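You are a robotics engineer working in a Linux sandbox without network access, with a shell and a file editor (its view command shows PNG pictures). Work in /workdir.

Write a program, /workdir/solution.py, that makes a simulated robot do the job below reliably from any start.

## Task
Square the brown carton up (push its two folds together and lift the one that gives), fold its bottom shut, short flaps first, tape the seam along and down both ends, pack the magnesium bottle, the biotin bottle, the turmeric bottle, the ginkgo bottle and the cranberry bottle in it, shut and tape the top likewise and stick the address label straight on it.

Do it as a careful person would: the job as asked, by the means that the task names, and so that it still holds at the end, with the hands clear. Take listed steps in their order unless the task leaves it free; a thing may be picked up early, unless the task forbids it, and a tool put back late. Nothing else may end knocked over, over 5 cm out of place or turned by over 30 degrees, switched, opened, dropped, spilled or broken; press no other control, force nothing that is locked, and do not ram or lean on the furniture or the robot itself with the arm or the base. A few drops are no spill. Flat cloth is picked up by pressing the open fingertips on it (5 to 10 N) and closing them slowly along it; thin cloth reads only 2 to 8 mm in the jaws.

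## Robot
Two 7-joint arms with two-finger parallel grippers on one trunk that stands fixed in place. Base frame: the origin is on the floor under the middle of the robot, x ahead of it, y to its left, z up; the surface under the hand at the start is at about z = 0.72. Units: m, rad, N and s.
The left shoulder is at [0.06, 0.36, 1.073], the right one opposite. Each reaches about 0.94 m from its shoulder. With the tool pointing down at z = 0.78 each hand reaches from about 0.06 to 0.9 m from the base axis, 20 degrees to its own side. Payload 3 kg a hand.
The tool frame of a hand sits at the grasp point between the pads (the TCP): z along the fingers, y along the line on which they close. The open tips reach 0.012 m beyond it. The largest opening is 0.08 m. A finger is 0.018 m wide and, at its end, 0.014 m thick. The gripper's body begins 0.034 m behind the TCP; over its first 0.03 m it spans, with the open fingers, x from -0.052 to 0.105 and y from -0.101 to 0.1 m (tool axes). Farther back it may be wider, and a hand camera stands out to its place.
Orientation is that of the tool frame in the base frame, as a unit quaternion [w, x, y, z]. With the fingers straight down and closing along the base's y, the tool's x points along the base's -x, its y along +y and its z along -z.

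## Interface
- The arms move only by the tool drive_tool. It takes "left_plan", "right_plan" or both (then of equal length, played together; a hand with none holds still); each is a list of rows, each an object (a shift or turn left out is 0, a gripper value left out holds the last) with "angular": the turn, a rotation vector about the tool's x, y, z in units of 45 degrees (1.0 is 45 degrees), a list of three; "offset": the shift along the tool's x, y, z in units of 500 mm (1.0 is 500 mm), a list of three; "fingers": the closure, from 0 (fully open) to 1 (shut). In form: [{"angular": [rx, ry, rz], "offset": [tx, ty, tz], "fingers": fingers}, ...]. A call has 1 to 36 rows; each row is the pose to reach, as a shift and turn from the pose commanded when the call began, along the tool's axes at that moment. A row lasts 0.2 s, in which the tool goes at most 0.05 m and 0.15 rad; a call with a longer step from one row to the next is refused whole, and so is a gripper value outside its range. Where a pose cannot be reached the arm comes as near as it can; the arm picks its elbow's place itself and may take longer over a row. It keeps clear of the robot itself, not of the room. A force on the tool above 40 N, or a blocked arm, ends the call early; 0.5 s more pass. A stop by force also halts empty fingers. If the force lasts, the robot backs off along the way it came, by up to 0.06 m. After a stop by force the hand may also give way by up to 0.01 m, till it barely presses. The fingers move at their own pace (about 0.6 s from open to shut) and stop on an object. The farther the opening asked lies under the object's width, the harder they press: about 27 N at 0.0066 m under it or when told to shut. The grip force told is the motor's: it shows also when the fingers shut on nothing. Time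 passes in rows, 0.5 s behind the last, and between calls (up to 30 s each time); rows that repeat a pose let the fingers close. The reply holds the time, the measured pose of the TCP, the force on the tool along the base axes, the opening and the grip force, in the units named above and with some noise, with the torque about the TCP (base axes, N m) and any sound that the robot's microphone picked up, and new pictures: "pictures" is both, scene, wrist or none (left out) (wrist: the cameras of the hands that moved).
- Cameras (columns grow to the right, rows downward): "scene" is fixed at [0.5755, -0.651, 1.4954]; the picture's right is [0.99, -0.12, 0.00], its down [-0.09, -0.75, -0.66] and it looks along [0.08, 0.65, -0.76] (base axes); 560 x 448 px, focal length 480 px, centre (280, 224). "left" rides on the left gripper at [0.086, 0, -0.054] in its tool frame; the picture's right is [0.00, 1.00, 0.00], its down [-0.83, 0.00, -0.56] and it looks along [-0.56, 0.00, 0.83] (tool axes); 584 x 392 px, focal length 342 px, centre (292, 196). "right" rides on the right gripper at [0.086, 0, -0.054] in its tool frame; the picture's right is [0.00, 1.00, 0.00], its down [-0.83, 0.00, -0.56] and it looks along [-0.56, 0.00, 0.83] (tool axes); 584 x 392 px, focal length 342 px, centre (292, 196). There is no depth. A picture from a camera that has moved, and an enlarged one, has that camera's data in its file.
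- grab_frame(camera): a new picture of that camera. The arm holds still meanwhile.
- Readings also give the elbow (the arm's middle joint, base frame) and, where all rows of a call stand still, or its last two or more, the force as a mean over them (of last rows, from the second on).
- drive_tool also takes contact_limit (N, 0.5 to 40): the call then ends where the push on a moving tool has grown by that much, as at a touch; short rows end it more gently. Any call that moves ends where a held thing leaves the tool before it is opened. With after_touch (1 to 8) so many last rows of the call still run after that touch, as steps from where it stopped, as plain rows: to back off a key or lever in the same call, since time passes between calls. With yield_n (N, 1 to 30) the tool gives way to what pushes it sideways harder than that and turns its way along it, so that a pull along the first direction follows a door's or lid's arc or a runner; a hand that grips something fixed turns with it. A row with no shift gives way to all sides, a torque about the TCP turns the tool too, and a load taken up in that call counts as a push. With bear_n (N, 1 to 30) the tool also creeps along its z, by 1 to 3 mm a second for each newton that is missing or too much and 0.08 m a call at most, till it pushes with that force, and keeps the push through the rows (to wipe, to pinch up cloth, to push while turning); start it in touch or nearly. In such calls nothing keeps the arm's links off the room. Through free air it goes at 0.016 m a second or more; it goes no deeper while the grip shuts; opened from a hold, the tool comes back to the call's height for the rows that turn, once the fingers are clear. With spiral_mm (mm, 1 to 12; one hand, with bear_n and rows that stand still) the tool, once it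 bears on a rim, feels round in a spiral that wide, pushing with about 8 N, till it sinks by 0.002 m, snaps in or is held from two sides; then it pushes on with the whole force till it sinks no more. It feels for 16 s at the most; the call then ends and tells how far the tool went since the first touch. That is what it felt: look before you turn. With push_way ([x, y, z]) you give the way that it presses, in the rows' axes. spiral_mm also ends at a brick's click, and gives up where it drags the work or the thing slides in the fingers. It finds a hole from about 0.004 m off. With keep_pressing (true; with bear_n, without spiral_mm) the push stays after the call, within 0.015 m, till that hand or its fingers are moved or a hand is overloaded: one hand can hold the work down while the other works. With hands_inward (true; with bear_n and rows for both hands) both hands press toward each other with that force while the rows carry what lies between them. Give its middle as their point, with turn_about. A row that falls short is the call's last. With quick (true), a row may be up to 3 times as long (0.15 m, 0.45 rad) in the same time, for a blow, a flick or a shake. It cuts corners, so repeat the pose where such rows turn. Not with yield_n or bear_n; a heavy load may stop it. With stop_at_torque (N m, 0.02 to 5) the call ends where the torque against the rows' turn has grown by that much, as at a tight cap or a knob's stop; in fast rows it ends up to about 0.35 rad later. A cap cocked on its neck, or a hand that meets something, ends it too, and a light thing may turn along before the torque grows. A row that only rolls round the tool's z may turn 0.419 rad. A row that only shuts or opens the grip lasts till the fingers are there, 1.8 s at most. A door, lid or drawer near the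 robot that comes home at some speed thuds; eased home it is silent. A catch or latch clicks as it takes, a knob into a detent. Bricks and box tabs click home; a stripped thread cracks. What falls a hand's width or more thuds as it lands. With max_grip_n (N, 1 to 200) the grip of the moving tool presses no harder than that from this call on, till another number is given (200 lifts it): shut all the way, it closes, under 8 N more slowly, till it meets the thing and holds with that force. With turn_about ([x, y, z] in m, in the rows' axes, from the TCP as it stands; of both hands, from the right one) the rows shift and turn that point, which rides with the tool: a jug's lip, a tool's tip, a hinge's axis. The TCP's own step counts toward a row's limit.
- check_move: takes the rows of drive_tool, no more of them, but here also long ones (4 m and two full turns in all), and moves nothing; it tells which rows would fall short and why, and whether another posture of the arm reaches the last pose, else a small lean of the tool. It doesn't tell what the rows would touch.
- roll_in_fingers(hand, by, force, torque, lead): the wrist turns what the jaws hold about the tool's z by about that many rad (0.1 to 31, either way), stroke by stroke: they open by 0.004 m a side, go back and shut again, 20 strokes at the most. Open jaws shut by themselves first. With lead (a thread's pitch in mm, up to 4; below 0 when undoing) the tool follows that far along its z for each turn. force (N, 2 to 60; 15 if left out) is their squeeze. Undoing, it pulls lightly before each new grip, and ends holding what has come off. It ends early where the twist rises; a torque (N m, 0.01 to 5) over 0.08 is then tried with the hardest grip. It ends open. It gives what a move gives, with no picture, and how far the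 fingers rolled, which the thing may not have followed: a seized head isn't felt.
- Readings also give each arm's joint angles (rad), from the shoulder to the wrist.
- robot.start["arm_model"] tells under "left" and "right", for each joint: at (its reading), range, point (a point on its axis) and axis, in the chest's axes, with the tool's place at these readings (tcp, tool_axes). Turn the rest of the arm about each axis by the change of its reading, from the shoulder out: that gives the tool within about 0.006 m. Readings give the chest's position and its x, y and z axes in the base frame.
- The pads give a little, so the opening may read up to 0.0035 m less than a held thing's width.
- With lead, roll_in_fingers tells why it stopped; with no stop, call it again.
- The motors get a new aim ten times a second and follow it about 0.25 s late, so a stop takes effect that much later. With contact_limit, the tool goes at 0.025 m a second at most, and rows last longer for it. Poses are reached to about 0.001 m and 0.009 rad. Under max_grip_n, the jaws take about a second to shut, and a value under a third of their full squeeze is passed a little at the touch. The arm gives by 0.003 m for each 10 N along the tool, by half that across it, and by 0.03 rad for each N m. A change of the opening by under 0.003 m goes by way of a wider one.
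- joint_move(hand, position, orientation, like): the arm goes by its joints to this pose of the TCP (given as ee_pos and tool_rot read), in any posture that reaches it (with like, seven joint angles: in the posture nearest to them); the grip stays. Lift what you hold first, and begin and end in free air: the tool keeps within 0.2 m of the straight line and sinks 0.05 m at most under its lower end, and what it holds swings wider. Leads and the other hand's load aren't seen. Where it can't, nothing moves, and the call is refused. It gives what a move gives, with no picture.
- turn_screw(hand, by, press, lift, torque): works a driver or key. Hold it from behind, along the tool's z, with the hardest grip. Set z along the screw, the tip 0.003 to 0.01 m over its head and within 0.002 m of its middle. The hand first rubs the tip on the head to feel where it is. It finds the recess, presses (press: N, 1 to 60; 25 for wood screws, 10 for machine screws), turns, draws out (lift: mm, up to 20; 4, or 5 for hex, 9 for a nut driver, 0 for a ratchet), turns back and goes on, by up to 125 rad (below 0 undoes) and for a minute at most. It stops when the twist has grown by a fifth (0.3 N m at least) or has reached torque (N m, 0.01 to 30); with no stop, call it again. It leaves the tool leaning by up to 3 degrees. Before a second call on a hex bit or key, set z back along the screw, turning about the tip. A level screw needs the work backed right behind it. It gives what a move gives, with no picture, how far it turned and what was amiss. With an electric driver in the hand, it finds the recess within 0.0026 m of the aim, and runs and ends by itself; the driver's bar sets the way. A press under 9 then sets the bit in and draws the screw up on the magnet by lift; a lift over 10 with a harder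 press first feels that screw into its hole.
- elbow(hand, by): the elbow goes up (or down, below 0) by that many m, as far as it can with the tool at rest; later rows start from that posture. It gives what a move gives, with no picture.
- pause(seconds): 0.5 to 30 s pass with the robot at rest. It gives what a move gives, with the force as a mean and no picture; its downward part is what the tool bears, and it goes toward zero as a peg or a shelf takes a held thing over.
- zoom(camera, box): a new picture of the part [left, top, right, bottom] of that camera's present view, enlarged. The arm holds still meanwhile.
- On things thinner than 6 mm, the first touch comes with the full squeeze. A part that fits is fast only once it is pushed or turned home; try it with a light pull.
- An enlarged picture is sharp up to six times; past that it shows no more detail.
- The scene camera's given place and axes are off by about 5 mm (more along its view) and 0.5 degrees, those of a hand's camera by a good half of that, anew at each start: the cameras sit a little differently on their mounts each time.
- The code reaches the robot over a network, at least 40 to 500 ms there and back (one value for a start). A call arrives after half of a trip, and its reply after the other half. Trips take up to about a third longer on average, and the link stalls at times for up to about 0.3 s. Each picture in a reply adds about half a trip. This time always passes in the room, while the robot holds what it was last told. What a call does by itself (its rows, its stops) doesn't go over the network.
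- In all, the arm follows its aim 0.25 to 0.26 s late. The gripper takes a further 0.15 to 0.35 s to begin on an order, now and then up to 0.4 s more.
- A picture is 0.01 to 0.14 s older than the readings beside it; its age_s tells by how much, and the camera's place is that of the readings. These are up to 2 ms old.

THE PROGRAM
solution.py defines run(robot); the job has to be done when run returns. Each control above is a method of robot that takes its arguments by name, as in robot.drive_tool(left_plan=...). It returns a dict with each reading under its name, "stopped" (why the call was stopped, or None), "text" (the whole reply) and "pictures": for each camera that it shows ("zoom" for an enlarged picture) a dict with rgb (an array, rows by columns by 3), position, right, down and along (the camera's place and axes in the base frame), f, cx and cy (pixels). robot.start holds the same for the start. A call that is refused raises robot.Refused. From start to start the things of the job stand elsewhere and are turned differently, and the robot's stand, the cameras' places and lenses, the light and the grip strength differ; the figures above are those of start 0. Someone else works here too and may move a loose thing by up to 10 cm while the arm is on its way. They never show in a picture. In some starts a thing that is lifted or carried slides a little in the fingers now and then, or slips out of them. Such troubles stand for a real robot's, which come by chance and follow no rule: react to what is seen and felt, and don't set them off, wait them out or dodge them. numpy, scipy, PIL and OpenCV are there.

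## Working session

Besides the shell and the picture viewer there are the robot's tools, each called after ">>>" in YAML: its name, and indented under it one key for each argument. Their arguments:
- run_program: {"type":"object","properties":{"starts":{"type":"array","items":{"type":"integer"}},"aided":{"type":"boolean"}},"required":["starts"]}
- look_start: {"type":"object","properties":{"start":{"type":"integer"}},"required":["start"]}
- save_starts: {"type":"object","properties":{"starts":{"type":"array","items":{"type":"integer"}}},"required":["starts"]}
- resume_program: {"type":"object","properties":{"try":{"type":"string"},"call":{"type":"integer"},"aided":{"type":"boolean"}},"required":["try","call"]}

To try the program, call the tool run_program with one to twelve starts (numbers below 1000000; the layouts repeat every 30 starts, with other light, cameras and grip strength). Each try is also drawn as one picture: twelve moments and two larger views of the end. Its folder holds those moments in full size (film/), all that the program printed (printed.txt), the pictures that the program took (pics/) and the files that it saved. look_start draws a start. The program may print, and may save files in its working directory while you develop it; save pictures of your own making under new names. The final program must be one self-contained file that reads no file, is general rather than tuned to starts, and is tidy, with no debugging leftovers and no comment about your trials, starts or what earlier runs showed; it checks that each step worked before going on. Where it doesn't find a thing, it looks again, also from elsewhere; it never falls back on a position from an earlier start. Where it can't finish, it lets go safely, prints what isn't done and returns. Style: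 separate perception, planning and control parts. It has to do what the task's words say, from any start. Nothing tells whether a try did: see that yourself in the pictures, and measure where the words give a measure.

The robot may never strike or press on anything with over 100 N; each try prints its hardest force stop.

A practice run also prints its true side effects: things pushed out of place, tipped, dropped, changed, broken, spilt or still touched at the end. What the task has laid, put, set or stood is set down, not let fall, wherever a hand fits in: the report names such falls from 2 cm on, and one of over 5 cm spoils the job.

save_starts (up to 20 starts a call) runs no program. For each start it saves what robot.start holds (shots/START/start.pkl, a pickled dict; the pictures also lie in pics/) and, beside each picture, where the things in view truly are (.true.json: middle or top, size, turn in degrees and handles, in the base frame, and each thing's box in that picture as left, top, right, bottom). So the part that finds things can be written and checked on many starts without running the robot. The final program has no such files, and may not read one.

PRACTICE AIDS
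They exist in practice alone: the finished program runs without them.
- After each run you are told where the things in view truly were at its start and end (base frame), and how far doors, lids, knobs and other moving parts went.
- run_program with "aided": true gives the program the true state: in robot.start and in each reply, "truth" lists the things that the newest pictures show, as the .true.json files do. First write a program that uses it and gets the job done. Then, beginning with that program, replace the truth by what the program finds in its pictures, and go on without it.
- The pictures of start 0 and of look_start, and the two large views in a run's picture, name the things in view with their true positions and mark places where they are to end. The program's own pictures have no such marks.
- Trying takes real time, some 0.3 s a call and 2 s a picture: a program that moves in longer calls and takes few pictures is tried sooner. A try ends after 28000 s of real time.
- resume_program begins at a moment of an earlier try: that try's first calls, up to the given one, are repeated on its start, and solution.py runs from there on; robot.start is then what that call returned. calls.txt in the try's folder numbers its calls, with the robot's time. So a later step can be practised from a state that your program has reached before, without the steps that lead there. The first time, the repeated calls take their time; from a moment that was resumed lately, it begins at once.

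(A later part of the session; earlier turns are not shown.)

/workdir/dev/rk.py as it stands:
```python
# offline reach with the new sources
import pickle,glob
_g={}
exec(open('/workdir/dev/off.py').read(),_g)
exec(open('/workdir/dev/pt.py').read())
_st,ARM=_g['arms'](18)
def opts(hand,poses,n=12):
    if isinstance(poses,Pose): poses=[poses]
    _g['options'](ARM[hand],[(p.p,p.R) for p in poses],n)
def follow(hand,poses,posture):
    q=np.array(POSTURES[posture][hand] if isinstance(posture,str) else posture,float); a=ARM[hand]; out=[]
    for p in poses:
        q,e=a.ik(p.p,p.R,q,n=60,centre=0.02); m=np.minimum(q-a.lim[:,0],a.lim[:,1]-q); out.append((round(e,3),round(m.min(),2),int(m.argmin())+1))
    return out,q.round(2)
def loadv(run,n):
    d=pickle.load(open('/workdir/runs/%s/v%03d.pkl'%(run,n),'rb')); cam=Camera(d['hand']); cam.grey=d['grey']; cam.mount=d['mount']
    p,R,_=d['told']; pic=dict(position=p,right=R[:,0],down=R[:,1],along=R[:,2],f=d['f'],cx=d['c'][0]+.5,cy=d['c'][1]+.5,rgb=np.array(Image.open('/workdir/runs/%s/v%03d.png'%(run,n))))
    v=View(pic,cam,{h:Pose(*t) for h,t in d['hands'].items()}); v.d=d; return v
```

```bash
cd /workdir; wc -l dev/src/*.py; grep -n "seat" dev/src/*.py; cat /tmp/seatdata.py; cat /tmp/t2.py
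```

```text
   106 dev/src/00_base.py
   145 dev/src/10_things.py
   440 dev/src/15_perception.py
   499 dev/src/20_planning.py
   180 dev/src/30_control.py
   859 dev/src/40_job.py
  2229 total
dev/src/10_things.py:118:def seat_shift(seat):
dev/src/10_things.py:120:    return Pose(vec(0, seat["aside"], seat["sink"]), turn(Y, seat["pivot"]))
dev/src/15_perception.py:267:def find_gun_seat(view, hand):
dev/src/15_perception.py:269:    def shape(seat):
dev/src/15_perception.py:271:        return [(hand @ seat_shift(seat) @ GUN_GRIP.inverse()).point(handle)]
dev/src/15_perception.py:273:    seat = climb(shape, {"aside": 0.0, "sink": 0.0, "pivot": 0.0}, {"sink": 0.004, "pivot": 4.0}, [view], "red")
dev/src/15_perception.py:274:    seat, support = fit(shape, seat, {"aside": 0.002, "sink": 0.003, "pivot": 4.0}, [view], "red", (14, 8, 4, 3))
dev/src/15_perception.py:275:    return seat if support > 0.4 else None
dev/src/40_job.py:15:        self.gun = self.gun_home = self.gun_seat = self.label = None
dev/src/40_job.py:424:        self.gun_seat = find_gun_seat(self.view("right"), arms.pose("right"))
dev/src/40_job.py:496:        seat = find_gun_seat(self.view("right"), arms.pose("right"))
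dev/src/40_job.py:497:        change = {name: seat[name] - self.gun_seat[name] if seat and self.gun_seat else 0.0 for name in ("aside", "sink", "pivot")}
dev/src/40_job.py:498:        if abs(change["pivot"]) > 25 or self.gun_seat and not seat:
dev/src/40_job.py:500:        roller = Roller(arms, lid, seat_shift(change))
exec(open('/workdir/dev/rk.py').read())
import re,os
D=[]
for d in sorted(glob.glob('/workdir/runs/0[78]*_*')):
    if d.split('/')[-1]<'077' or not os.path.exists(d+'/log.txt'): continue
    G=open(d+'/log.txt').read()
    for m in re.finditer(r"seat (\d+) .*\n  seat (\d+) .*\n  roll .*? grip (\d+)",G):
        try: V=[loadv(d.split('/')[-1],int(k)) for k in m.groups()[:2]]
        except Exception as e: continue
        D.append((d.split('/')[-1],int(m.group(1)),int(m.group(3)),V))
def hand(v): return Pose(*v.d['hands']['right'])
def true(v):
    t=v.d['truth'].get('red tape gun') if v.d['truth'] else None
    if not t: return None
    h=hand(v); return h.local(t['centre'])*1e3,h.local(t['handles'][0])*1e3,t.get('tilt',0)-np.degrees(np.arccos(-h.R[2,2]))
import glob,re,sys
for d in sorted(glob.glob('runs/'+sys.argv[1])):
    L=open(d+'/trace.txt').read().split('\n'); G=open(d+'/log.txt').read()
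    for i,l in enumerate(L):
        if 'meet_wall' in l and 'drive' in l:
            s='';j=i+1; n=int(l.split()[0])
            while 'follow' in L[j]:
                m=re.search(r'F\[\s*(\S+)\s+(\S+)\s+(\S+?)\s*\]',L[j]); f=float(m.group(1))
                s+=('S' if 'snap' in L[j] else 'R' if 'rip' in L[j] else '.')+('%d'%max(0,round(f)) if j-i<9 else ''); j+=1
            se=[re.search(r"seat %d .*?'aside': (\S+), 'sink': (\S+), 'pivot': (\S+)}"%k,G) for k in (n-6,n-3)]
            se=[np and '%4.1f %4.1f %4.1f'%(1e3*float(np.group(1)),1e3*float(np.group(2)),float(np.group(3))) for np in se]
            ro=re.search(r'roll %d \d+ \d+ (\[.*?\]) grip (\d+)'%n,G)
            print(d[10:],n,'*' if 'rip' in L[i] else ' ','%-30s'%s,se,ro and ro.groups(),re.search(r'g0\.0\d+',l).group(0))
```

```bash
cd /workdir; cat dev/src/10_things.py; sed -n 1,300p dev/src/15_perception.py
```

```text
# =========================================================================== the things of the job
# A shape is a list of convex solids, each given by its corners; a state is a dict of named numbers.

TABLE = 0.72
LENGTH, WIDTH, WALL, FLAP, CARD = 0.21, 0.15, 0.111, 0.0757, 0.0034
SIDE_WALL, END_WALL = (WIDTH + CARD) / 2, (LENGTH + CARD) / 2
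SHORT_DROP, SLOT = 0.004, 0.0035
FLAPS = ("right", "far", "left", "near")
LYING, UPSIDE_DOWN, ON_END, UPRIGHT = "lying", "upside down", "on end", "upright"


def new_carton(stance, x, y, yaw, corner=90.0, **flaps):
    """The state of the carton. Its flaps are those of the end being worked on: 0 is open, 90 shut."""
    return {"stance": stance, "x": x, "y": y, "yaw": yaw, "corner": corner, **dict.fromkeys(FLAPS, 0.0), **flaps}


def place_of(thing, z=TABLE):
    return level(thing["x"], thing["y"], z, thing.get("yaw", 0.0))


def distance(thing, other):
    return np.hypot(thing["x"] - other["x"], thing["y"] - other["y"])


def carton_frame(carton):
    """The middle of the walls: x along the long ones, z toward the flaps being worked on."""
    corner = carton["corner"]
    if carton["stance"] == LYING:
        local = Pose(vec(0, -WIDTH / 2 * cos(corner), CARD + WIDTH / 2 * sin(corner)), axes(-X, -Y))
    elif carton["stance"] == ON_END:
        local = Pose((LENGTH / 2 + CARD) * Z, axes(-X, Z) @ turn(Z, 90 - corner))
    else:
        local = Pose((WALL / 2 + (FLAP if carton["stance"] == UPSIDE_DOWN else CARD / 2)) * Z, np.eye(3))
    return place_of(carton) @ local


def rim_frame(carton):
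    """The middle of the hinges of the long flaps."""
    return carton_frame(carton) @ Pose(WALL / 2 * Z, np.eye(3))


def lid_frame(carton):
    """The middle of the outer face of the shut flaps."""
    return rim_frame(carton).moved(CARD / 2 * Z)


def carton_shape(carton):
    across = WIDTH * vec(cos(carton["corner"]), sin(carton["corner"]), 0)
    start = -(LENGTH * X + across) / 2
    other_end = 0.0 if carton["stance"] in (LYING, UPSIDE_DOWN) else 90.0
    panels = []
    for name, edge in zip(FLAPS, (LENGTH * X, across, -LENGTH * X, -across)):
        along = unit(edge)
        out = vec(along[1], -along[0], 0)
        panels.append(box(start - WALL / 2 * Z, edge, CARD * out, WALL * Z))
        for up, angle in ((Z, carton[name]), (-Z, other_end)):
            hinge = start + SLOT * along + CARD / 2 * out + (WALL / 2 - SHORT_DROP * (name in ("far", "near"))) * up
            face = CARD * (out * cos(angle) + up * sin(angle))
            panels.append(box(hinge - face / 2, edge - 2 * SLOT * along, face, FLAP * (up * cos(angle) - out * sin(angle))))
        start = start + edge
    return list(carton_frame(carton).point(panels))


def standing_at(x, y, floor=TABLE):
    """The state of an upright bottle."""
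    return {"stance": UPRIGHT, "x": x, "y": y, "yaw": 0.0, "floor": floor}


class Bottle(NamedTuple):
    name: str
    width: float
    height: float
    cap_width: float
    cap_colour: str
    band_colour: str

    def frame(self, state):
        """The middle of the bottle's foot, z toward the cap. The place of a lying one is its middle, x toward the cap."""
        if state["stance"] == LYING:
            return place_of(state, state["floor"] + self.width / 2) @ Pose(-self.height / 2 * X, turn(Y, 90))
        return place_of(state, state["floor"])

    def shape(self, state):
        cap = drum(0, 0, self.cap_width / 2, self.height - 0.016, self.height)
        body = drum(0, 0, self.width / 2 - 0.0006, 0.002, self.height - 0.027)
        shoulder = drum(0, 0, 0.4 * self.width, 0.0, self.height - 0.021)
        return [self.frame(state).point(solid) for solid in (cap, np.vstack([body, shoulder]))]

    def coat(self):
        """Points of its surface with their normals, in its frame: on the band, beside the band and on the cap."""
        def side(width, heights):
            around = drum(0, 0, 1, 0, 0, 16)[:16]
            return np.vstack([np.hstack([around * width / 2 + z * Z, around]) for z in heights])

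        top = np.hstack([drum(0, 0, 0.35 * self.cap_width, self.height, self.height, 6), np.tile(Z, (12, 1))])
        return (side(self.width, self.height * vec(0.24, 0.35, 0.47, 0.58)), side(self.width, self.height * vec(0.05, 0.14, 0.67, 0.72)),
                np.vstack([side(self.cap_width, self.height - vec(0.004, 0.011)), top]))


BOTTLES = (Bottle("magnesium", 0.048, 0.088, 0.040, "pale", "blue"),
           Bottle("biotin", 0.042, 0.076, 0.034, "pale", "pink"),
           Bottle("turmeric", 0.048, 0.086, 0.040, "black", "orange"),
           Bottle("ginkgo", 0.045, 0.082, 0.0375, "green", "green"),
           Bottle("cranberry", 0.045, 0.084, 0.0375, "red", "red"))

# The tape gun lies on its side, x from the handle toward the roller.
GUN_HANDLE = block((-0.153, -0.024), (-0.027, -0.007), (0.014, 0.044))
GUN_ROLL, GUN_ROLL_RADIUS, GUN_HUB_RADIUS, GUN_HUB_TOP = vec(0.035, 0.010), 0.055, 0.037, 0.056
GUN_GRIP = Pose(vec(-0.03, -0.017, 0.032), DOWN)


def gun_shape(gun):
    """The red parts of the tape gun."""
    hub = drum(*GUN_ROLL, GUN_HUB_RADIUS, GUN_HUB_TOP - 0.002, GUN_HUB_TOP)
    return [place_of(gun).point(part) for part in (GUN_HANDLE, hub)]


def seat_shift(seat):
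    """In the tool's frame: how a held thing has pivoted between the pads and sunk along the fingers."""
    return Pose(vec(0, seat["aside"], seat["sink"]), turn(Y, seat["pivot"]))


# The label's x runs along it, away from the end that stands out over the feeder's peel bar.
LABEL_LENGTH, LABEL_WIDTH, LABEL_ON_FEEDER = 0.114, 0.076, TABLE + 0.075
FEEDER_YAWS = np.arange(-60, 61, 4)


def label_shape(label):
    sheet = block((-LABEL_LENGTH / 2, LABEL_LENGTH / 2), (-LABEL_WIDTH / 2, LABEL_WIDTH / 2), (0,))
    return [place_of(label, label["z"]).point(sheet)]


def feeder_shape(label):
    return [place_of(label).point(block((-0.04, 0.09), (-0.055, 0.055), (0, LABEL_ON_FEEDER - TABLE)))]


def hand_shape(pose):
    """The fingers and the body of a gripper."""
    parts = [block((-0.032, 0.032), (-0.102, 0.102), (-0.11, -0.036))]
    for side in (1, -1):
        pad = side * (pose.gap / 2 + vec(-0.002, 0.018))
        root = side * (pose.gap / 2 + vec(0.0, 0.05))
        parts.append(np.vstack([block((-0.011, 0.011), pad, (0.014,)), block((-0.016, 0.016), root, (-0.036,))]))
    return [pose.point(part) for part in parts]

# ====================================================================================== perception

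CELL = 0.004
MAP_X, MAP_Y = np.arange(0.40, 1.08, CELL), np.arange(-0.70, 0.44, CELL)
MAP = np.dstack([*np.meshgrid(MAP_X, MAP_Y, indexing="ij"), np.zeros((len(MAP_X), len(MAP_Y)))])


def ramp(value, zero, one):
    return np.clip((value - zero) / (one - zero), 0, 1)


# How well a pixel fits a colour, from log(red/green), log(green/blue) and log brightness against the table.
COLOURS = {
    "card": lambda a, b, v: ramp(a + b, .15, .33) * ramp(a + b, 1.35, 1.05) * ramp(b - .5 * a, -.02, .06) * ramp(a, 0, .06),
    "orange": lambda a, b, v: ramp(a + b, .2, .7) * ramp(b - .5 * a, -.02, .06) * ramp(a, 0, .06),
    "red": lambda a, b, v: ramp(a - 1.3 * np.abs(b), .1, .35),
    "green": lambda a, b, v: ramp(-a, .05, .18) * ramp(b, 0, .12),
    "blue": lambda a, b, v: ramp(-a - b, .12, .3) * ramp(-b, .06, .15),
    "pink": lambda a, b, v: ramp(a, .06, .18) * ramp(-b, .01, .08) * ramp(a, .8, .55),
    "grey": lambda a, b, v: ramp(np.hypot(a, b), .18, .1),
    "pale": lambda a, b, v: ramp(np.hypot(a, b), .18, .1) * ramp(v, -1.2, .3),
    "white": lambda a, b, v: ramp(np.hypot(a, b), .3, .18) * ramp(v, -.1, .3),
    "black": lambda a, b, v: ramp(np.hypot(a, b), .22, .12) * ramp(v, -.5, -.9),
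}


class Camera:
    """What has been learnt about a hand camera: the table's grey in it, and how it sits on its mount."""
    MOUNT = {"tx": .003, "ty": .003, "tz": .003, "rx": .3, "ry": .3, "rz": .3}

    def __init__(self, hand):
        self.hand = hand
        self.grey = None
        self.mount = {hand + name: 0.0 for name in self.MOUNT}

    def offset(self, trial):
        values = [trial.get(name, value) for name, value in self.mount.items()]
        return Pose(vec(*values[:3]), Rotation.from_rotvec(values[3:], degrees=True).as_matrix())


class View:
    """A picture with its camera's place; what the grippers hide is left out."""

    def __init__(self, picture, camera, hands):
        self.camera = camera
        self.told = Pose(np.array(picture["position"]), np.column_stack([picture[k] for k in ("right", "down", "along")]))
        self.focal, self.centre = picture["f"], vec(picture["cx"], picture["cy"]) - 0.5
        self.rgb = picture["rgb"].astype(np.float32)
        self.size = self.rgb.shape[:2]
        self.log = np.log(cv2.GaussianBlur(self.rgb, (0, 0), 0.8) + 4)
        self.maps = {}
        parts = [part for hand, pose in hands.items() for part in hand_shape(pose)[hand == camera.hand:]]
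        self.clear = 1.0 - self.silhouette(parts)
        if camera.grey is None:
            camera.grey = self._table_grey()

    def _table_grey(self):
        pixels = self.log[self.clear > 0][::7]
        pixels = pixels[pixels[:, 1] > np.percentile(pixels[:, 1], 35)]
        tint = np.zeros(2)
        for reach in (0.25, 0.12, 0.06):
            chroma = -np.diff(pixels, axis=1)
            near = np.linalg.norm(chroma - tint, axis=1) < reach
            tint = np.median(chroma[near], axis=0)
        return np.median(pixels[near, 1]) + vec(tint[0], 0, -tint[1])

    def colour(self, name):
        if name not in self.maps:
            r, g, b = np.moveaxis(self.log - self.camera.grey, 2, 0)
            self.maps[name] = COLOURS[name](r - g, g - b, (r + g + b) / 3).astype(np.float32)
        return self.maps[name]

    def project(self, points, trial=None):
        local = (self.told @ self.camera.offset(trial or {})).local(points)
        return self.centre + self.focal * local[..., :2] / np.maximum(local[..., 2:], 0.005)

    def silhouette(self, shape, shrink=1):
        mask = np.zeros((self.size[0] // shrink, self.size[1] // shrink), np.uint8)
        pixels = ((self.project(np.vstack(shape)) + 0.5) / shrink - 0.5) * 16
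        for corners in np.split(pixels.astype(np.int32), np.cumsum([len(solid) for solid in shape])[:-1]):
            cv2.fillConvexPoly(mask, cv2.convexHull(corners), 1, cv2.LINE_8, 4)
        return mask.astype(np.float32)

    @staticmethod
    def read(image, pixels):
        """The image's values at a table of pixels; zero beyond its border."""
        pixels = np.asarray(pixels, np.float32)
        return cv2.remap(image, pixels[..., 0], pixels[..., 1], cv2.INTER_LINEAR)

    def outline(self, shape, spacing=4):
        """Points on the shape's silhouette, as weights of its corners, and the outward normals there."""
        corners = self.project(np.vstack(shape))
        weights, normals, first = [], [], 0
        for solid in shape:
            hull = first + cv2.convexHull(corners[first:first + len(solid)].astype(np.float32), returnPoints=False)[:, 0]
            first += len(solid)
            for i, j in zip(hull, np.roll(hull, -1)):
                edge = corners[j] - corners[i]
                count = min(int(np.linalg.norm(edge) / spacing + 0.7), 200)
                for t in (np.arange(count) + 0.5) / max(count, 1):
                    weights.append(np.zeros(len(corners)))
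                    weights[-1][[i, j]] = 1 - t, t
                    normals.append(unit((edge[1], -edge[0])))
        weights, normals = np.reshape(weights, (-1, len(corners))), np.reshape(normals, (-1, 2))
        if not len(weights):
            return weights, normals
        probes = (weights @ corners)[:, None] + normals[:, None] * vec(-5, 1.5, 5)[:, None]
        keep = (self.read(self.clear, probes).min(1) > 0.99) & (self.read(self.silhouette(shape), probes)[:, 1:].max(1) < 0.6)
        return weights[keep], normals[keep]

    def edges(self, pixels, normals, colour, reach):
        """How far along each normal the thing's edge lies, and whether one was found."""
        def profile(image, offsets):
            return self.read(image, pixels[:, None] + normals[:, None] * offsets[..., None])

        offsets = np.arange(-reach - 3, reach + 4.0)
        values = profile(self.colour(colour), offsets)[..., None] if colour else 2.5 * profile(self.log, offsets)
        inside = (values[:, :-6] + values[:, 1:-5] + values[:, 2:-4]) / 3
        outside = (values[:, 4:-2] + values[:, 5:-1] + values[:, 6:]) / 3
        contrast = (inside - outside)[..., 0] if colour else np.linalg.norm(inside - outside, axis=2)
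        best = np.argmax(contrast * (1 - 0.5 * (offsets[3:-3] / reach) ** 2), axis=1)
        rough = offsets[3:-3][best]
        rgb = profile(self.rgb, rough[:, None] + np.arange(-2.75, 3, 0.5))
        inner, outer = rgb[:, :2].mean(1, keepdims=True), rgb[:, -2:].mean(1, keepdims=True)
        share = ((rgb - outer) * (inner - outer)).sum(2) / (((inner - outer) ** 2).sum(2) + 1e-6)
        return rough - 3 + 0.5 * np.clip(share, 0, 1).sum(1), contrast[np.arange(len(best)), best] > 0.35


def fit(shape_of, guess, spread, views, colour, reaches=(10, 6, 4, 3, 3)):
    """Adjust the numbers named in spread, which tells how unsure each is, till the outline lies on the edges seen.

    Gives the state and the share of its outline that the pictures bear out.
    """
    names, sigma = list(spread), vec(*spread.values())
    state, support = dict(guess), 0.0
    for reach in reaches:
        shape = shape_of(state)
        trials = [state] + [{**state, name: state[name] + 0.01 * spread[name]} for name in names]
        corners = [np.vstack(shape_of(trial)) for trial in trials]
        normal, pull = np.eye(len(names)), vec(*(guess[name] - state[name] for name in names)) / sigma
        seen = agreed = 0
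        for view in views:
            weights, normals = view.outline(shape)
            if not len(weights):
                continue
            pixels = np.array([view.project(weights @ points, trial) for points, trial in zip(corners, trials)])
            misfit, found = view.edges(pixels[0], normals, colour, reach)
            slope = ((pixels[1:] - pixels[0]) * normals).sum(2) / 0.01
            trust = 0.25 * found / (1 + (misfit / (0.35 * reach)) ** 2) ** 2
            normal += (slope * trust) @ slope.T
            pull += (slope * trust) @ misfit
            seen += len(weights)
            agreed += np.sum(found & (np.abs(misfit) < 2))
        for name, change in zip(names, np.linalg.solve(normal, pull) * sigma):
            state[name] += change
        support = agreed / max(seen, 20)
    return state, support


def climb(shape_of, guess, steps, views, colour):
    """Adjust the numbers named in steps, coarsely, till the silhouette covers most of the colour and little else."""
    gains = [cv2.resize((view.colour(colour) - 0.5) * view.clear, None, fx=0.25, fy=0.25, interpolation=cv2.INTER_AREA)
             for view in views]

    def score(state):
        shape = shape_of(state)
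        return (sum(np.sum(view.silhouette(shape, 4) * gain) for view, gain in zip(views, gains))
                - 3 * sum(abs(state[name] - guess[name]) / step for name, step in steps.items()))

    state, best = guess, score(guess)
    for scale in (1, 0.5, 0.25):
        for _ in range(12):
            trials = [{**state, name: state[name] + k * scale * step} for name, step in steps.items() for k in (-2, -1, 1, 2)]
            scores = [score(trial) for trial in trials]
            if max(scores) <= best:
                break
            state, best = trials[int(np.argmax(scores))], max(scores)
    return state


def ground_map(views, colour, z, nearer=0.0):
    """How well the pictures show this colour at each place of the level plane at height z; 0.25 where unseen.

    With nearer, each place is looked at so much closer to the camera, on the face of what may stand there.
    """
    places = MAP + z * Z
    total, count = 0.0025, 0.01
    for view in views:
        toward = (view.told.p - places) * (X + Y)
        pixels = view.project(places + nearer * toward / (np.linalg.norm(toward, axis=2, keepdims=True) + 1e-6))
        total = total + view.read(view.colour(colour) * view.clear, pixels)
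        count = count + view.read(view.clear, pixels)
    return total / count


def patch(xs, ys, step=0.008):
    """Points that fill a rectangle."""
    return np.array([(x, y) for x in np.linspace(*xs, int(np.ptp(xs) / step) + 1)
                     for y in np.linspace(*ys, int(np.ptp(ys) / step) + 1)])


def ring(radius, centre=(0, 0), count=12):
    return drum(*centre, radius, 0, 0, count)[:count, :2]


def scan(layers, yaws=(0,)):
    """For each place and turn, how well a pattern fits; a layer is a ground map, points of the pattern and a weight."""
    margin = int(0.32 / CELL)
    scores = np.zeros((len(yaws), len(MAP_X), len(MAP_Y)), np.float32)
    for ground, points, weight in layers:
        padded = np.pad(ground.astype(np.float32), margin) * weight / len(points)
        for score, yaw in zip(scores, yaws):
            for i, j in np.rint(points @ turn(Z, yaw)[:2, :2].T / CELL).astype(int) + margin:
                score += padded[i:i + len(MAP_X), j:j + len(MAP_Y)]
    return scores


def best_place(scores, yaws=(0,)):
    k, i, j = np.unravel_index(np.argmax(scores), scores.shape)
    return {"x": MAP_X[i], "y": MAP_Y[j], "yaw": float(yaws[k])}, scores[k, i, j]


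def peaks(scores, yaws, count):
    """The best places that lie well apart."""
    places = []
    for _ in range(count):
        places.append(best_place(scores, yaws)[0])
        scores = scores * (np.hypot(MAP_X[:, None] - places[-1]["x"], MAP_Y - places[-1]["y"]) > 0.027)
    return places


PLACE = {"x": 0.02, "y": 0.02, "yaw": 5.0}


def find_flat_carton(views):
    card, yaws = ground_map(views, "card", TABLE + 0.008), np.arange(-60, 61, 4)
    around = np.vstack([patch((x, x), (-0.25, 0.1), 0.02) for x in (-0.145, 0.145)]
                       + [patch((-0.12, 0.12), (y, y), 0.02) for y in (-0.27, 0.12)])
    place, _ = best_place(scan([(card, patch((-0.12, 0.12), (-0.245, 0.095), 0.024), 1), (card, around, -0.7)], yaws), yaws)
    carton, support = fit(carton_shape, new_carton(LYING, **place, corner=2.0), PLACE, views, "card")
    return carton if support > 0.5 else None


def calibrate(cameras, carton, views):
    """Learn how the cameras sit on their mounts from the flat carton, seen with the hands turned different ways."""
    state, spread = {**carton, "lift": 0.0}, {**PLACE, "lift": 0.003}
    for hand, camera in cameras.items():
        state.update(camera.mount)
        spread.update({hand + name: sigma for name, sigma in Camera.MOUNT.items()})
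    state, _ = fit(lambda trial: [panel + trial["lift"] * Z for panel in carton_shape(trial)],
                   state, spread, views, "card", (8, 6, 4, 3, 3, 3))
    for camera in cameras.values():
        camera.mount = {name: state[name] for name in camera.mount}
    return {name: state[name] for name in carton}


def find_gun(views):
    hub, handle = (ground_map(views, "red", TABLE + z) for z in (GUN_HUB_TOP, 0.04))
    yaws = np.arange(-180, 180, 5)
    layers = [(hub, np.vstack([ring(0.012, GUN_ROLL, 4), ring(0.03, GUN_ROLL)]), 0.5), (hub, ring(0.046, GUN_ROLL), -0.3),
              (handle, patch((-0.15, -0.035), (-0.018, -0.018)), 0.5)]
    place, score = best_place(scan(layers, yaws), yaws)
    gun, support = fit(gun_shape, place, PLACE, views, "red")
    return gun if score > 0.55 and support > 0.5 else None


def find_gun_seat(view, hand):
    """How the tape gun sits in the fingers, from its handle right under that hand's camera."""
    def shape(seat):
        handle = np.maximum(GUN_HANDLE, vec(-0.115, -1, -1))
        return [(hand @ seat_shift(seat) @ GUN_GRIP.inverse()).point(handle)]

    seat = climb(shape, {"aside": 0.0, "sink": 0.0, "pivot": 0.0}, {"sink": 0.004, "pivot": 4.0}, [view], "red")
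    seat, support = fit(shape, seat, {"aside": 0.002, "sink": 0.003, "pivot": 4.0}, [view], "red", (14, 8, 4, 3))
    return seat if support > 0.4 else None


def find_label(views, z, yaws, near=None):
    """The label lying at this height: anywhere, or within a hand's length of a place."""
    white, grey = ground_map(views, "white", z), ground_map(views, "grey", z)
    half_x, half_y = LABEL_LENGTH / 2, LABEL_WIDTH / 2

    def border(grow):
        xs, ys = (-half_x - grow, half_x + grow), (-half_y - grow, half_y + grow)
        return np.vstack([patch(xs, (y, y)) for y in ys] + [patch((x, x), ys) for x in xs])

    layers = [(white, border(-0.004), 0.7), (grey, border(-0.02), 0.3), (white, border(0.005), -0.8)]
    allowed = np.hypot(MAP_X[:, None] - near["x"], MAP_Y - near["y"]) < 0.11 if near else 1
    place, score = best_place(scan(layers, yaws) * allowed, yaws)
    label, support = fit(label_shape, {**place, "z": z}, PLACE, views, "white", (6, 4, 3, 3))
    return label if score > 0.5 and support > 0.5 else None


def clarity(shape, views, shifts):
    """For each shift of the shape, how clear the edges are on which its outline then lies."""
    contrasts = [np.zeros((len(shifts), 5))]
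    for view in views:
        weights, normals = view.outline(shape)
        if len(weights):
            pixels = view.project(weights @ np.vstack(shape) + shifts[:, None])
```

```bash
cd /workdir; sed -n 385,600p dev/src/40_job.py; cat dev/rk.py
```

```text
                break
        else:
            raise Trouble("the hands did not meet the carton")
        self.expected = [goal]
        frames = carry_frames(self.carton, carton_frame(goal) @ Pose(np.zeros(3), turn(Y, 180)), 0.01)
        arms.move(**{hand: [way @ side_squeeze(hand, clearance) for way in frames[:-1]] for hand in HANDS}, step=0.02)
        arms.move(**{hand: [frames[-1] @ side_squeeze(hand, c) for c in (clearance, 0.004, 0.025)] for hand in HANDS}, step=0.005)

    def stand_upright(self):
        frame = carton_frame(self.carton)
        self.stand_by("right")
        self.pinch(frame @ Pose(vec(0, SIDE_WALL, WALL / 2 + 0.064), pointing(0, 90), 0.04), "upright pinch")
        upright = new_carton(UPRIGHT, self.table_edge + 0.135, -0.146, 0.0, self.carton["corner"])
        self.carry_by_flap(upright, {**upright, **standing_spot(self.table_edge, self.bottles, UPRIGHT, False)})

    # -------------------------------------------------------------------------------------- taping

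    def take_gun(self):
        """Grip the handle with one finger against the roll, which braces the gun against twisting in the fingers."""
        arms = self.arms
        for _ in range(4):
            believed = self.gun
            grip = place_of(believed) @ GUN_GRIP
            place = find_gun([self.view_from("right", grip.moved(0.05 * grip.R[:, 0] + 0.21 * Z).opened(0.08))])
            self.gun = place or self.seek("tape gun", find_gun, "right", believed)
            if place and not astray(place, believed, 0.015, 6):
                break
        else:
            raise Trouble("the tape gun is not found from above")
        grip = place_of(self.gun) @ GUN_GRIP
        behind = grip.moved(0.013 * grip.R[:, 0])
        arms.move(right=[behind.moved(0.08 * Z).opened(0.05), behind.moved(0.025 * Z)])
        arms.settle(right=behind)
        arms.grip("right", 0.028)
        arms.shift("right", -0.018 * grip.R[:, 0], step=0.004)
        if abs(arms.grip("right", 0.0) - 0.022) > 0.004:
            arms.grip("right", 0.05)
            raise Trouble("the fingers did not catch the tape gun's handle")
        self.in_hand["right"] = "gun"
        self.gun_seat = find_gun_seat(self.view("right"), arms.pose("right"))
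        arms.shift("right", 0.04 * Z, step=0.02)

    def put_gun(self, place):
        arms, grip = self.arms, place_of(place) @ GUN_GRIP
        if arms.aim["right"].R[2, 2] > -0.9:
            arms.move(right=[Pose(vec(0.5, -0.4, 1.1), gun_pose(0, 0, 90).R), Pose(vec(0.6, -0.43, 1.0), DOWN), grip.moved(0.08 * Z)])
        arms.move(right=[grip.moved(0.04 * Z), grip.moved(0.012 * Z)])
        arms.move(right=grip.moved(-0.008 * Z), step=0.004, contact_limit=3)
        arms.grip("right", 0.04)
        self.in_hand["right"], self.gun = None, place
        arms.move(right=[arms.aim["right"].moved(0.008 * grip.R[:, 0] + up * Z) for up in (0.003, 0.1)])

    def fetch_gun(self):
        """Find the tape gun that has slipped from the fingers, and lay it back where it was taken."""
        arms, place = self.arms, self.gun
        self.stand_by("left")
        self.gun = self.seek("tape gun", find_gun, "right", self.lost["gun"])
        try:
            if astray(self.gun, place, 0.05, 20):
                self.take_gun()
                here, there = arms.aim["right"], (place_of(place) @ GUN_GRIP).moved(0.04 * Z)
                arms.move(right=[here._replace(p=vec(here.p[0], there.p[1], here.p[2])), there._replace(R=half_turn("right", here.R, there.R))])
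                self.put_gun(place)
            del self.lost["gun"]
        except Trouble:
            self.gun = place
            raise

    def seal(self):
        """Press the two leaning long flaps down and tape them."""
        rim = rim_frame(self.carton)
        self.come("right", Pose(vec(0.55, -0.42, HIGH - 0.04), DOWN), "down")
        self.come("left", rim @ seam_hold(-0.045, 0, 0.065), "down")
        self.arms.move(left=rim @ seam_hold(-0.045, 0, 0), step=0.006)
        self.arms.press("left", 20, 8)
        self.tape()

    def tape(self):
        """With the left hand holding the flaps shut, run the gun up the far end, along the seam and down the near end."""
        arms = self.arms
        end = "bottom" if self.carton["stance"] == UPSIDE_DOWN else "top"
        self.expect(**dict.fromkeys(FLAPS, 90.0))
        self.stand_by("right")
        self.glance("right")
        lid = lid_frame(self.carton)
        up, onto, along = tape_path()
        self.take_gun()
        arms.heard()
        roller = self.hang_gun(lid, up[0])
        trim = roller.meet_wall(up[0])
        roller.follow(up, trim)
        trim = roller.follow(onto, trim)
        sounds = arms.heard()
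        if "rip" not in sounds:
            raise Trouble("the tape did not catch")
        here = arms.aim["left"]
        arms.lean_on("left", [here.moved(0.04 * Z), here.moved(vec(-0.01, 0.1, 0.07)),
                              Pose(here.p + vec(-0.01, 0.14, 0.07), pointing(-120, 60)), lid @ side_hold(0.04), lid @ side_hold(0)], 20)
        roller.follow(along, trim)
        roller.tear_off(along[-1])
        self.put_gun(self.gun_home if end == "top" else self.gun)
        arms.shift("left", vec(0, 0.05, 0.08))
        if "snap" in sounds:
            print(f"The tape tore on its way onto the {end}")
        else:
            self.inspect_tape(end)

    def hang_gun(self, lid, start):
        """Bring the gun, hanging, before the far wall; allow for how it has shifted in the fingers on the way."""
        arms = self.arms
        arms.move(right=way_to_hang(lid, lid @ gun_pose(start.x + 0.032, start.z, 0)))
        seat = find_gun_seat(self.view("right"), arms.pose("right"))
        change = {name: seat[name] - self.gun_seat[name] if seat and self.gun_seat else 0.0 for name in ("aside", "sink", "pivot")}
        if abs(change["pivot"]) > 25 or self.gun_seat and not seat:
            raise Trouble("the tape gun has turned in the fingers")
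        roller = Roller(arms, lid, seat_shift(change))
        arms.move(right=[roller.pose(start.x + out, start.z, 0) for out in (0.028, 0.014)])
        return roller

    def inspect_tape(self, end):
        self.part_hands()
        poses = seam_viewpoints(self.carton)
        for hand in HANDS:
            self.come(hand, poses[hand], "looking back")
        views = [self.view(hand) for hand in HANDS]
        self.expect(**dict.fromkeys(FLAPS, 90.0))
        if not self.recognise(views, [self.carton]):
            raise Trouble("the carton cannot be made out")
        bare = bare_parts_of_seam(views, self.carton)
        if bare:
            print(f"The {end} has no tape " + " and ".join(bare))
        else:
            self.sealed.add(end)

    # ------------------------------------------------------------------------------------- packing

    def spread_flaps(self):
        """Bend the long top flaps outward till they stay level, out of the hand's way."""
        arms, rim = self.arms, rim_frame(self.carton)
        first = {hand: -self.carton[hand] - 14 for hand in HANDS}
        ways = {hand: [rim @ long_flap_spread(hand, angle) for angle in (*np.linspace(first[hand], 168, 14), 148, 128, 108, 88, 70)]
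                for hand in HANDS}
        for hand in HANDS:
            self.come(hand, ways[hand][0].moved(vec(0, 0.1 * SIDE[hand], 0.1)), "across")
        arms.move(**{hand: [way[0].moved(0.05 * Z), way[0]] for hand, way in ways.items()})
        self.expect(left=-92.0, right=-92.0)
        arms.move(**ways, step=0.007)

    def sight_bottle(self, bottle, R):
        """Bring the open hand over a standing bottle. Gives its grip, or None if the bottle is not as it was believed."""
        believed = self.bottles[bottle.name]
        view = self.view_from("left", cap_grip(bottle, believed, R).moved(0.1 * Z).opened(0.08))
        place = self.find_bottle([view], bottle, believed)
        if place and place["stance"] == UPRIGHT and not astray(place, believed, 0.012, 1):
            self.bottles[bottle.name] = place
            return cap_grip(bottle, place, R)
        self.bottles[bottle.name] = self.seek_bottle(bottle, believed)
        return None

    def sight_by_the_flap(self, bottle):
        """Likewise for a bottle that the flap hides from above. Gives its grip and the entry to it."""
        believed = self.bottles[bottle.name]
        place = self.bottles[bottle.name] = self.seek_bottle(bottle, believed)
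        if place["stance"] == UPRIGHT and not astray(place, believed, 0.012, 1):
            return grip_by_the_flap(bottle, place, self.carton)
        return None, None

    def close_on(self, grip, width, entry=None):
        """Come gently onto a part of a bottle that is so wide, by way of an entry if given; tells whether it was caught."""
        arms, way = self.arms, [entry, grip] if entry else [grip]
        before = way[0].moved(-0.035 * grip.R[:, 2]).opened(width + 0.02)
        self.come("left", before.at_height(max(before.p[2], CARRY_HEIGHT - 0.045)), "down")
        arms.move(left=before, step=0.03)
        if not arms.move(left=way, step=0.005, contact_limit=6) and abs(arms.grip("left", 0.0) - width + 0.001) < 0.0032:
            return True
        arms.grip("left", before.gap + 0.004)
        arms.move(left=[before.opened(None), before.moved(0.08 * Z)])
        return False

    def take_bottle(self, bottle, grip, width, entry=None):
        if not self.close_on(grip, width, entry):
            raise Trouble(f"the fingers did not catch the {bottle.name} bottle")
        self.in_hand["left"], self.taken_at = bottle, entry or grip
        if entry:
            self.arms.move(left=[pose.moved(0.003 * Z) for pose in (grip, entry)], step=0.01)

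    def set_bottle_down(self, pose):
        arms = self.arms
        arms.move(left=pose.moved(-0.008 * Z), step=0.004, contact_limit=3)
        if arms.gap("left") < 0.012:
            raise Trouble("the bottle has slipped from the fingers")
        arms.grip("left", arms.gap("left") + 0.007)
        self.in_hand["left"] = None

    def put_bottle(self, pose, height=CARRY_HEIGHT):
        """Carry the held bottle at this height to where the hand has this pose, and set it down."""
        arms = self.arms
        arms.move(left=[arms.aim["left"].at_height(height), pose.at_height(height), pose.moved(0.012 * Z)], step=0.035)
        self.set_bottle_down(pose)
        arms.move(left=arms.aim["left"].at_height(CARRY_HEIGHT))

    def others(self, bottle):
        return {other: self.bottles[other.name] for other in BOTTLES if other != bottle and other.name in self.bottles}

    def free_spot(self, bottle):
        return bottle_spot(self.others(bottle).values(), self.bare_table, self.table_edge, self.bottles[bottle.name])

    def roomiest_at(self, bottle, poses):
        """The best of these poses of the hand at a bottle, if any has room; a spread flap gives way to the hand."""
        firm = [solid for other, state in self.others(bottle).items() for solid in other.shape(state)]
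        firm += carton_shape({**self.carton, "left": -160.0} if self.carton["left"] < -70 else self.carton)
        firm += feeder_shape(self.label) if self.label else []
        return roomiest(poses, cloud(firm), cloud(carton_shape(self.carton)))

    def raising_grips(self, bottle, place):
        """Where to take a lying bottle and where to stand it, if there is room for both."""
# offline reach with the new sources
import pickle,glob
_g={}
exec(open('/workdir/dev/off.py').read(),_g)
exec(open('/workdir/dev/pt.py').read())
_st,ARM=_g['arms'](18)
def opts(hand,poses,n=12):
    if isinstance(poses,Pose): poses=[poses]
    _g['options'](ARM[hand],[(p.p,p.R) for p in poses],n)
def follow(hand,poses,posture):
    q=np.array(POSTURES[posture][hand] if isinstance(posture,str) else posture,float); a=ARM[hand]; out=[]
    for p in poses:
        q,e=a.ik(p.p,p.R,q,n=60,centre=0.02); m=np.minimum(q-a.lim[:,0],a.lim[:,1]-q); out.append((round(e,3),round(m.min(),2),int(m.argmin())+1))
    return out,q.round(2)
def loadv(run,n):
    d=pickle.load(open('/workdir/runs/%s/v%03d.pkl'%(run,n),'rb')); cam=Camera(d['hand']); cam.grey=d['grey']; cam.mount=d['mount']
    p,R,_=d['told']; pic=dict(position=p,right=R[:,0],down=R[:,1],along=R[:,2],f=d['f'],cx=d['c'][0]+.5,cy=d['c'][1]+.5,rgb=np.array(Image.open('/workdir/runs/%s/v%03d.png'%(run,n))))
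    v=View(pic,cam,{h:Pose(*t) for h,t in d['hands'].items()}); v.d=d; return v
```

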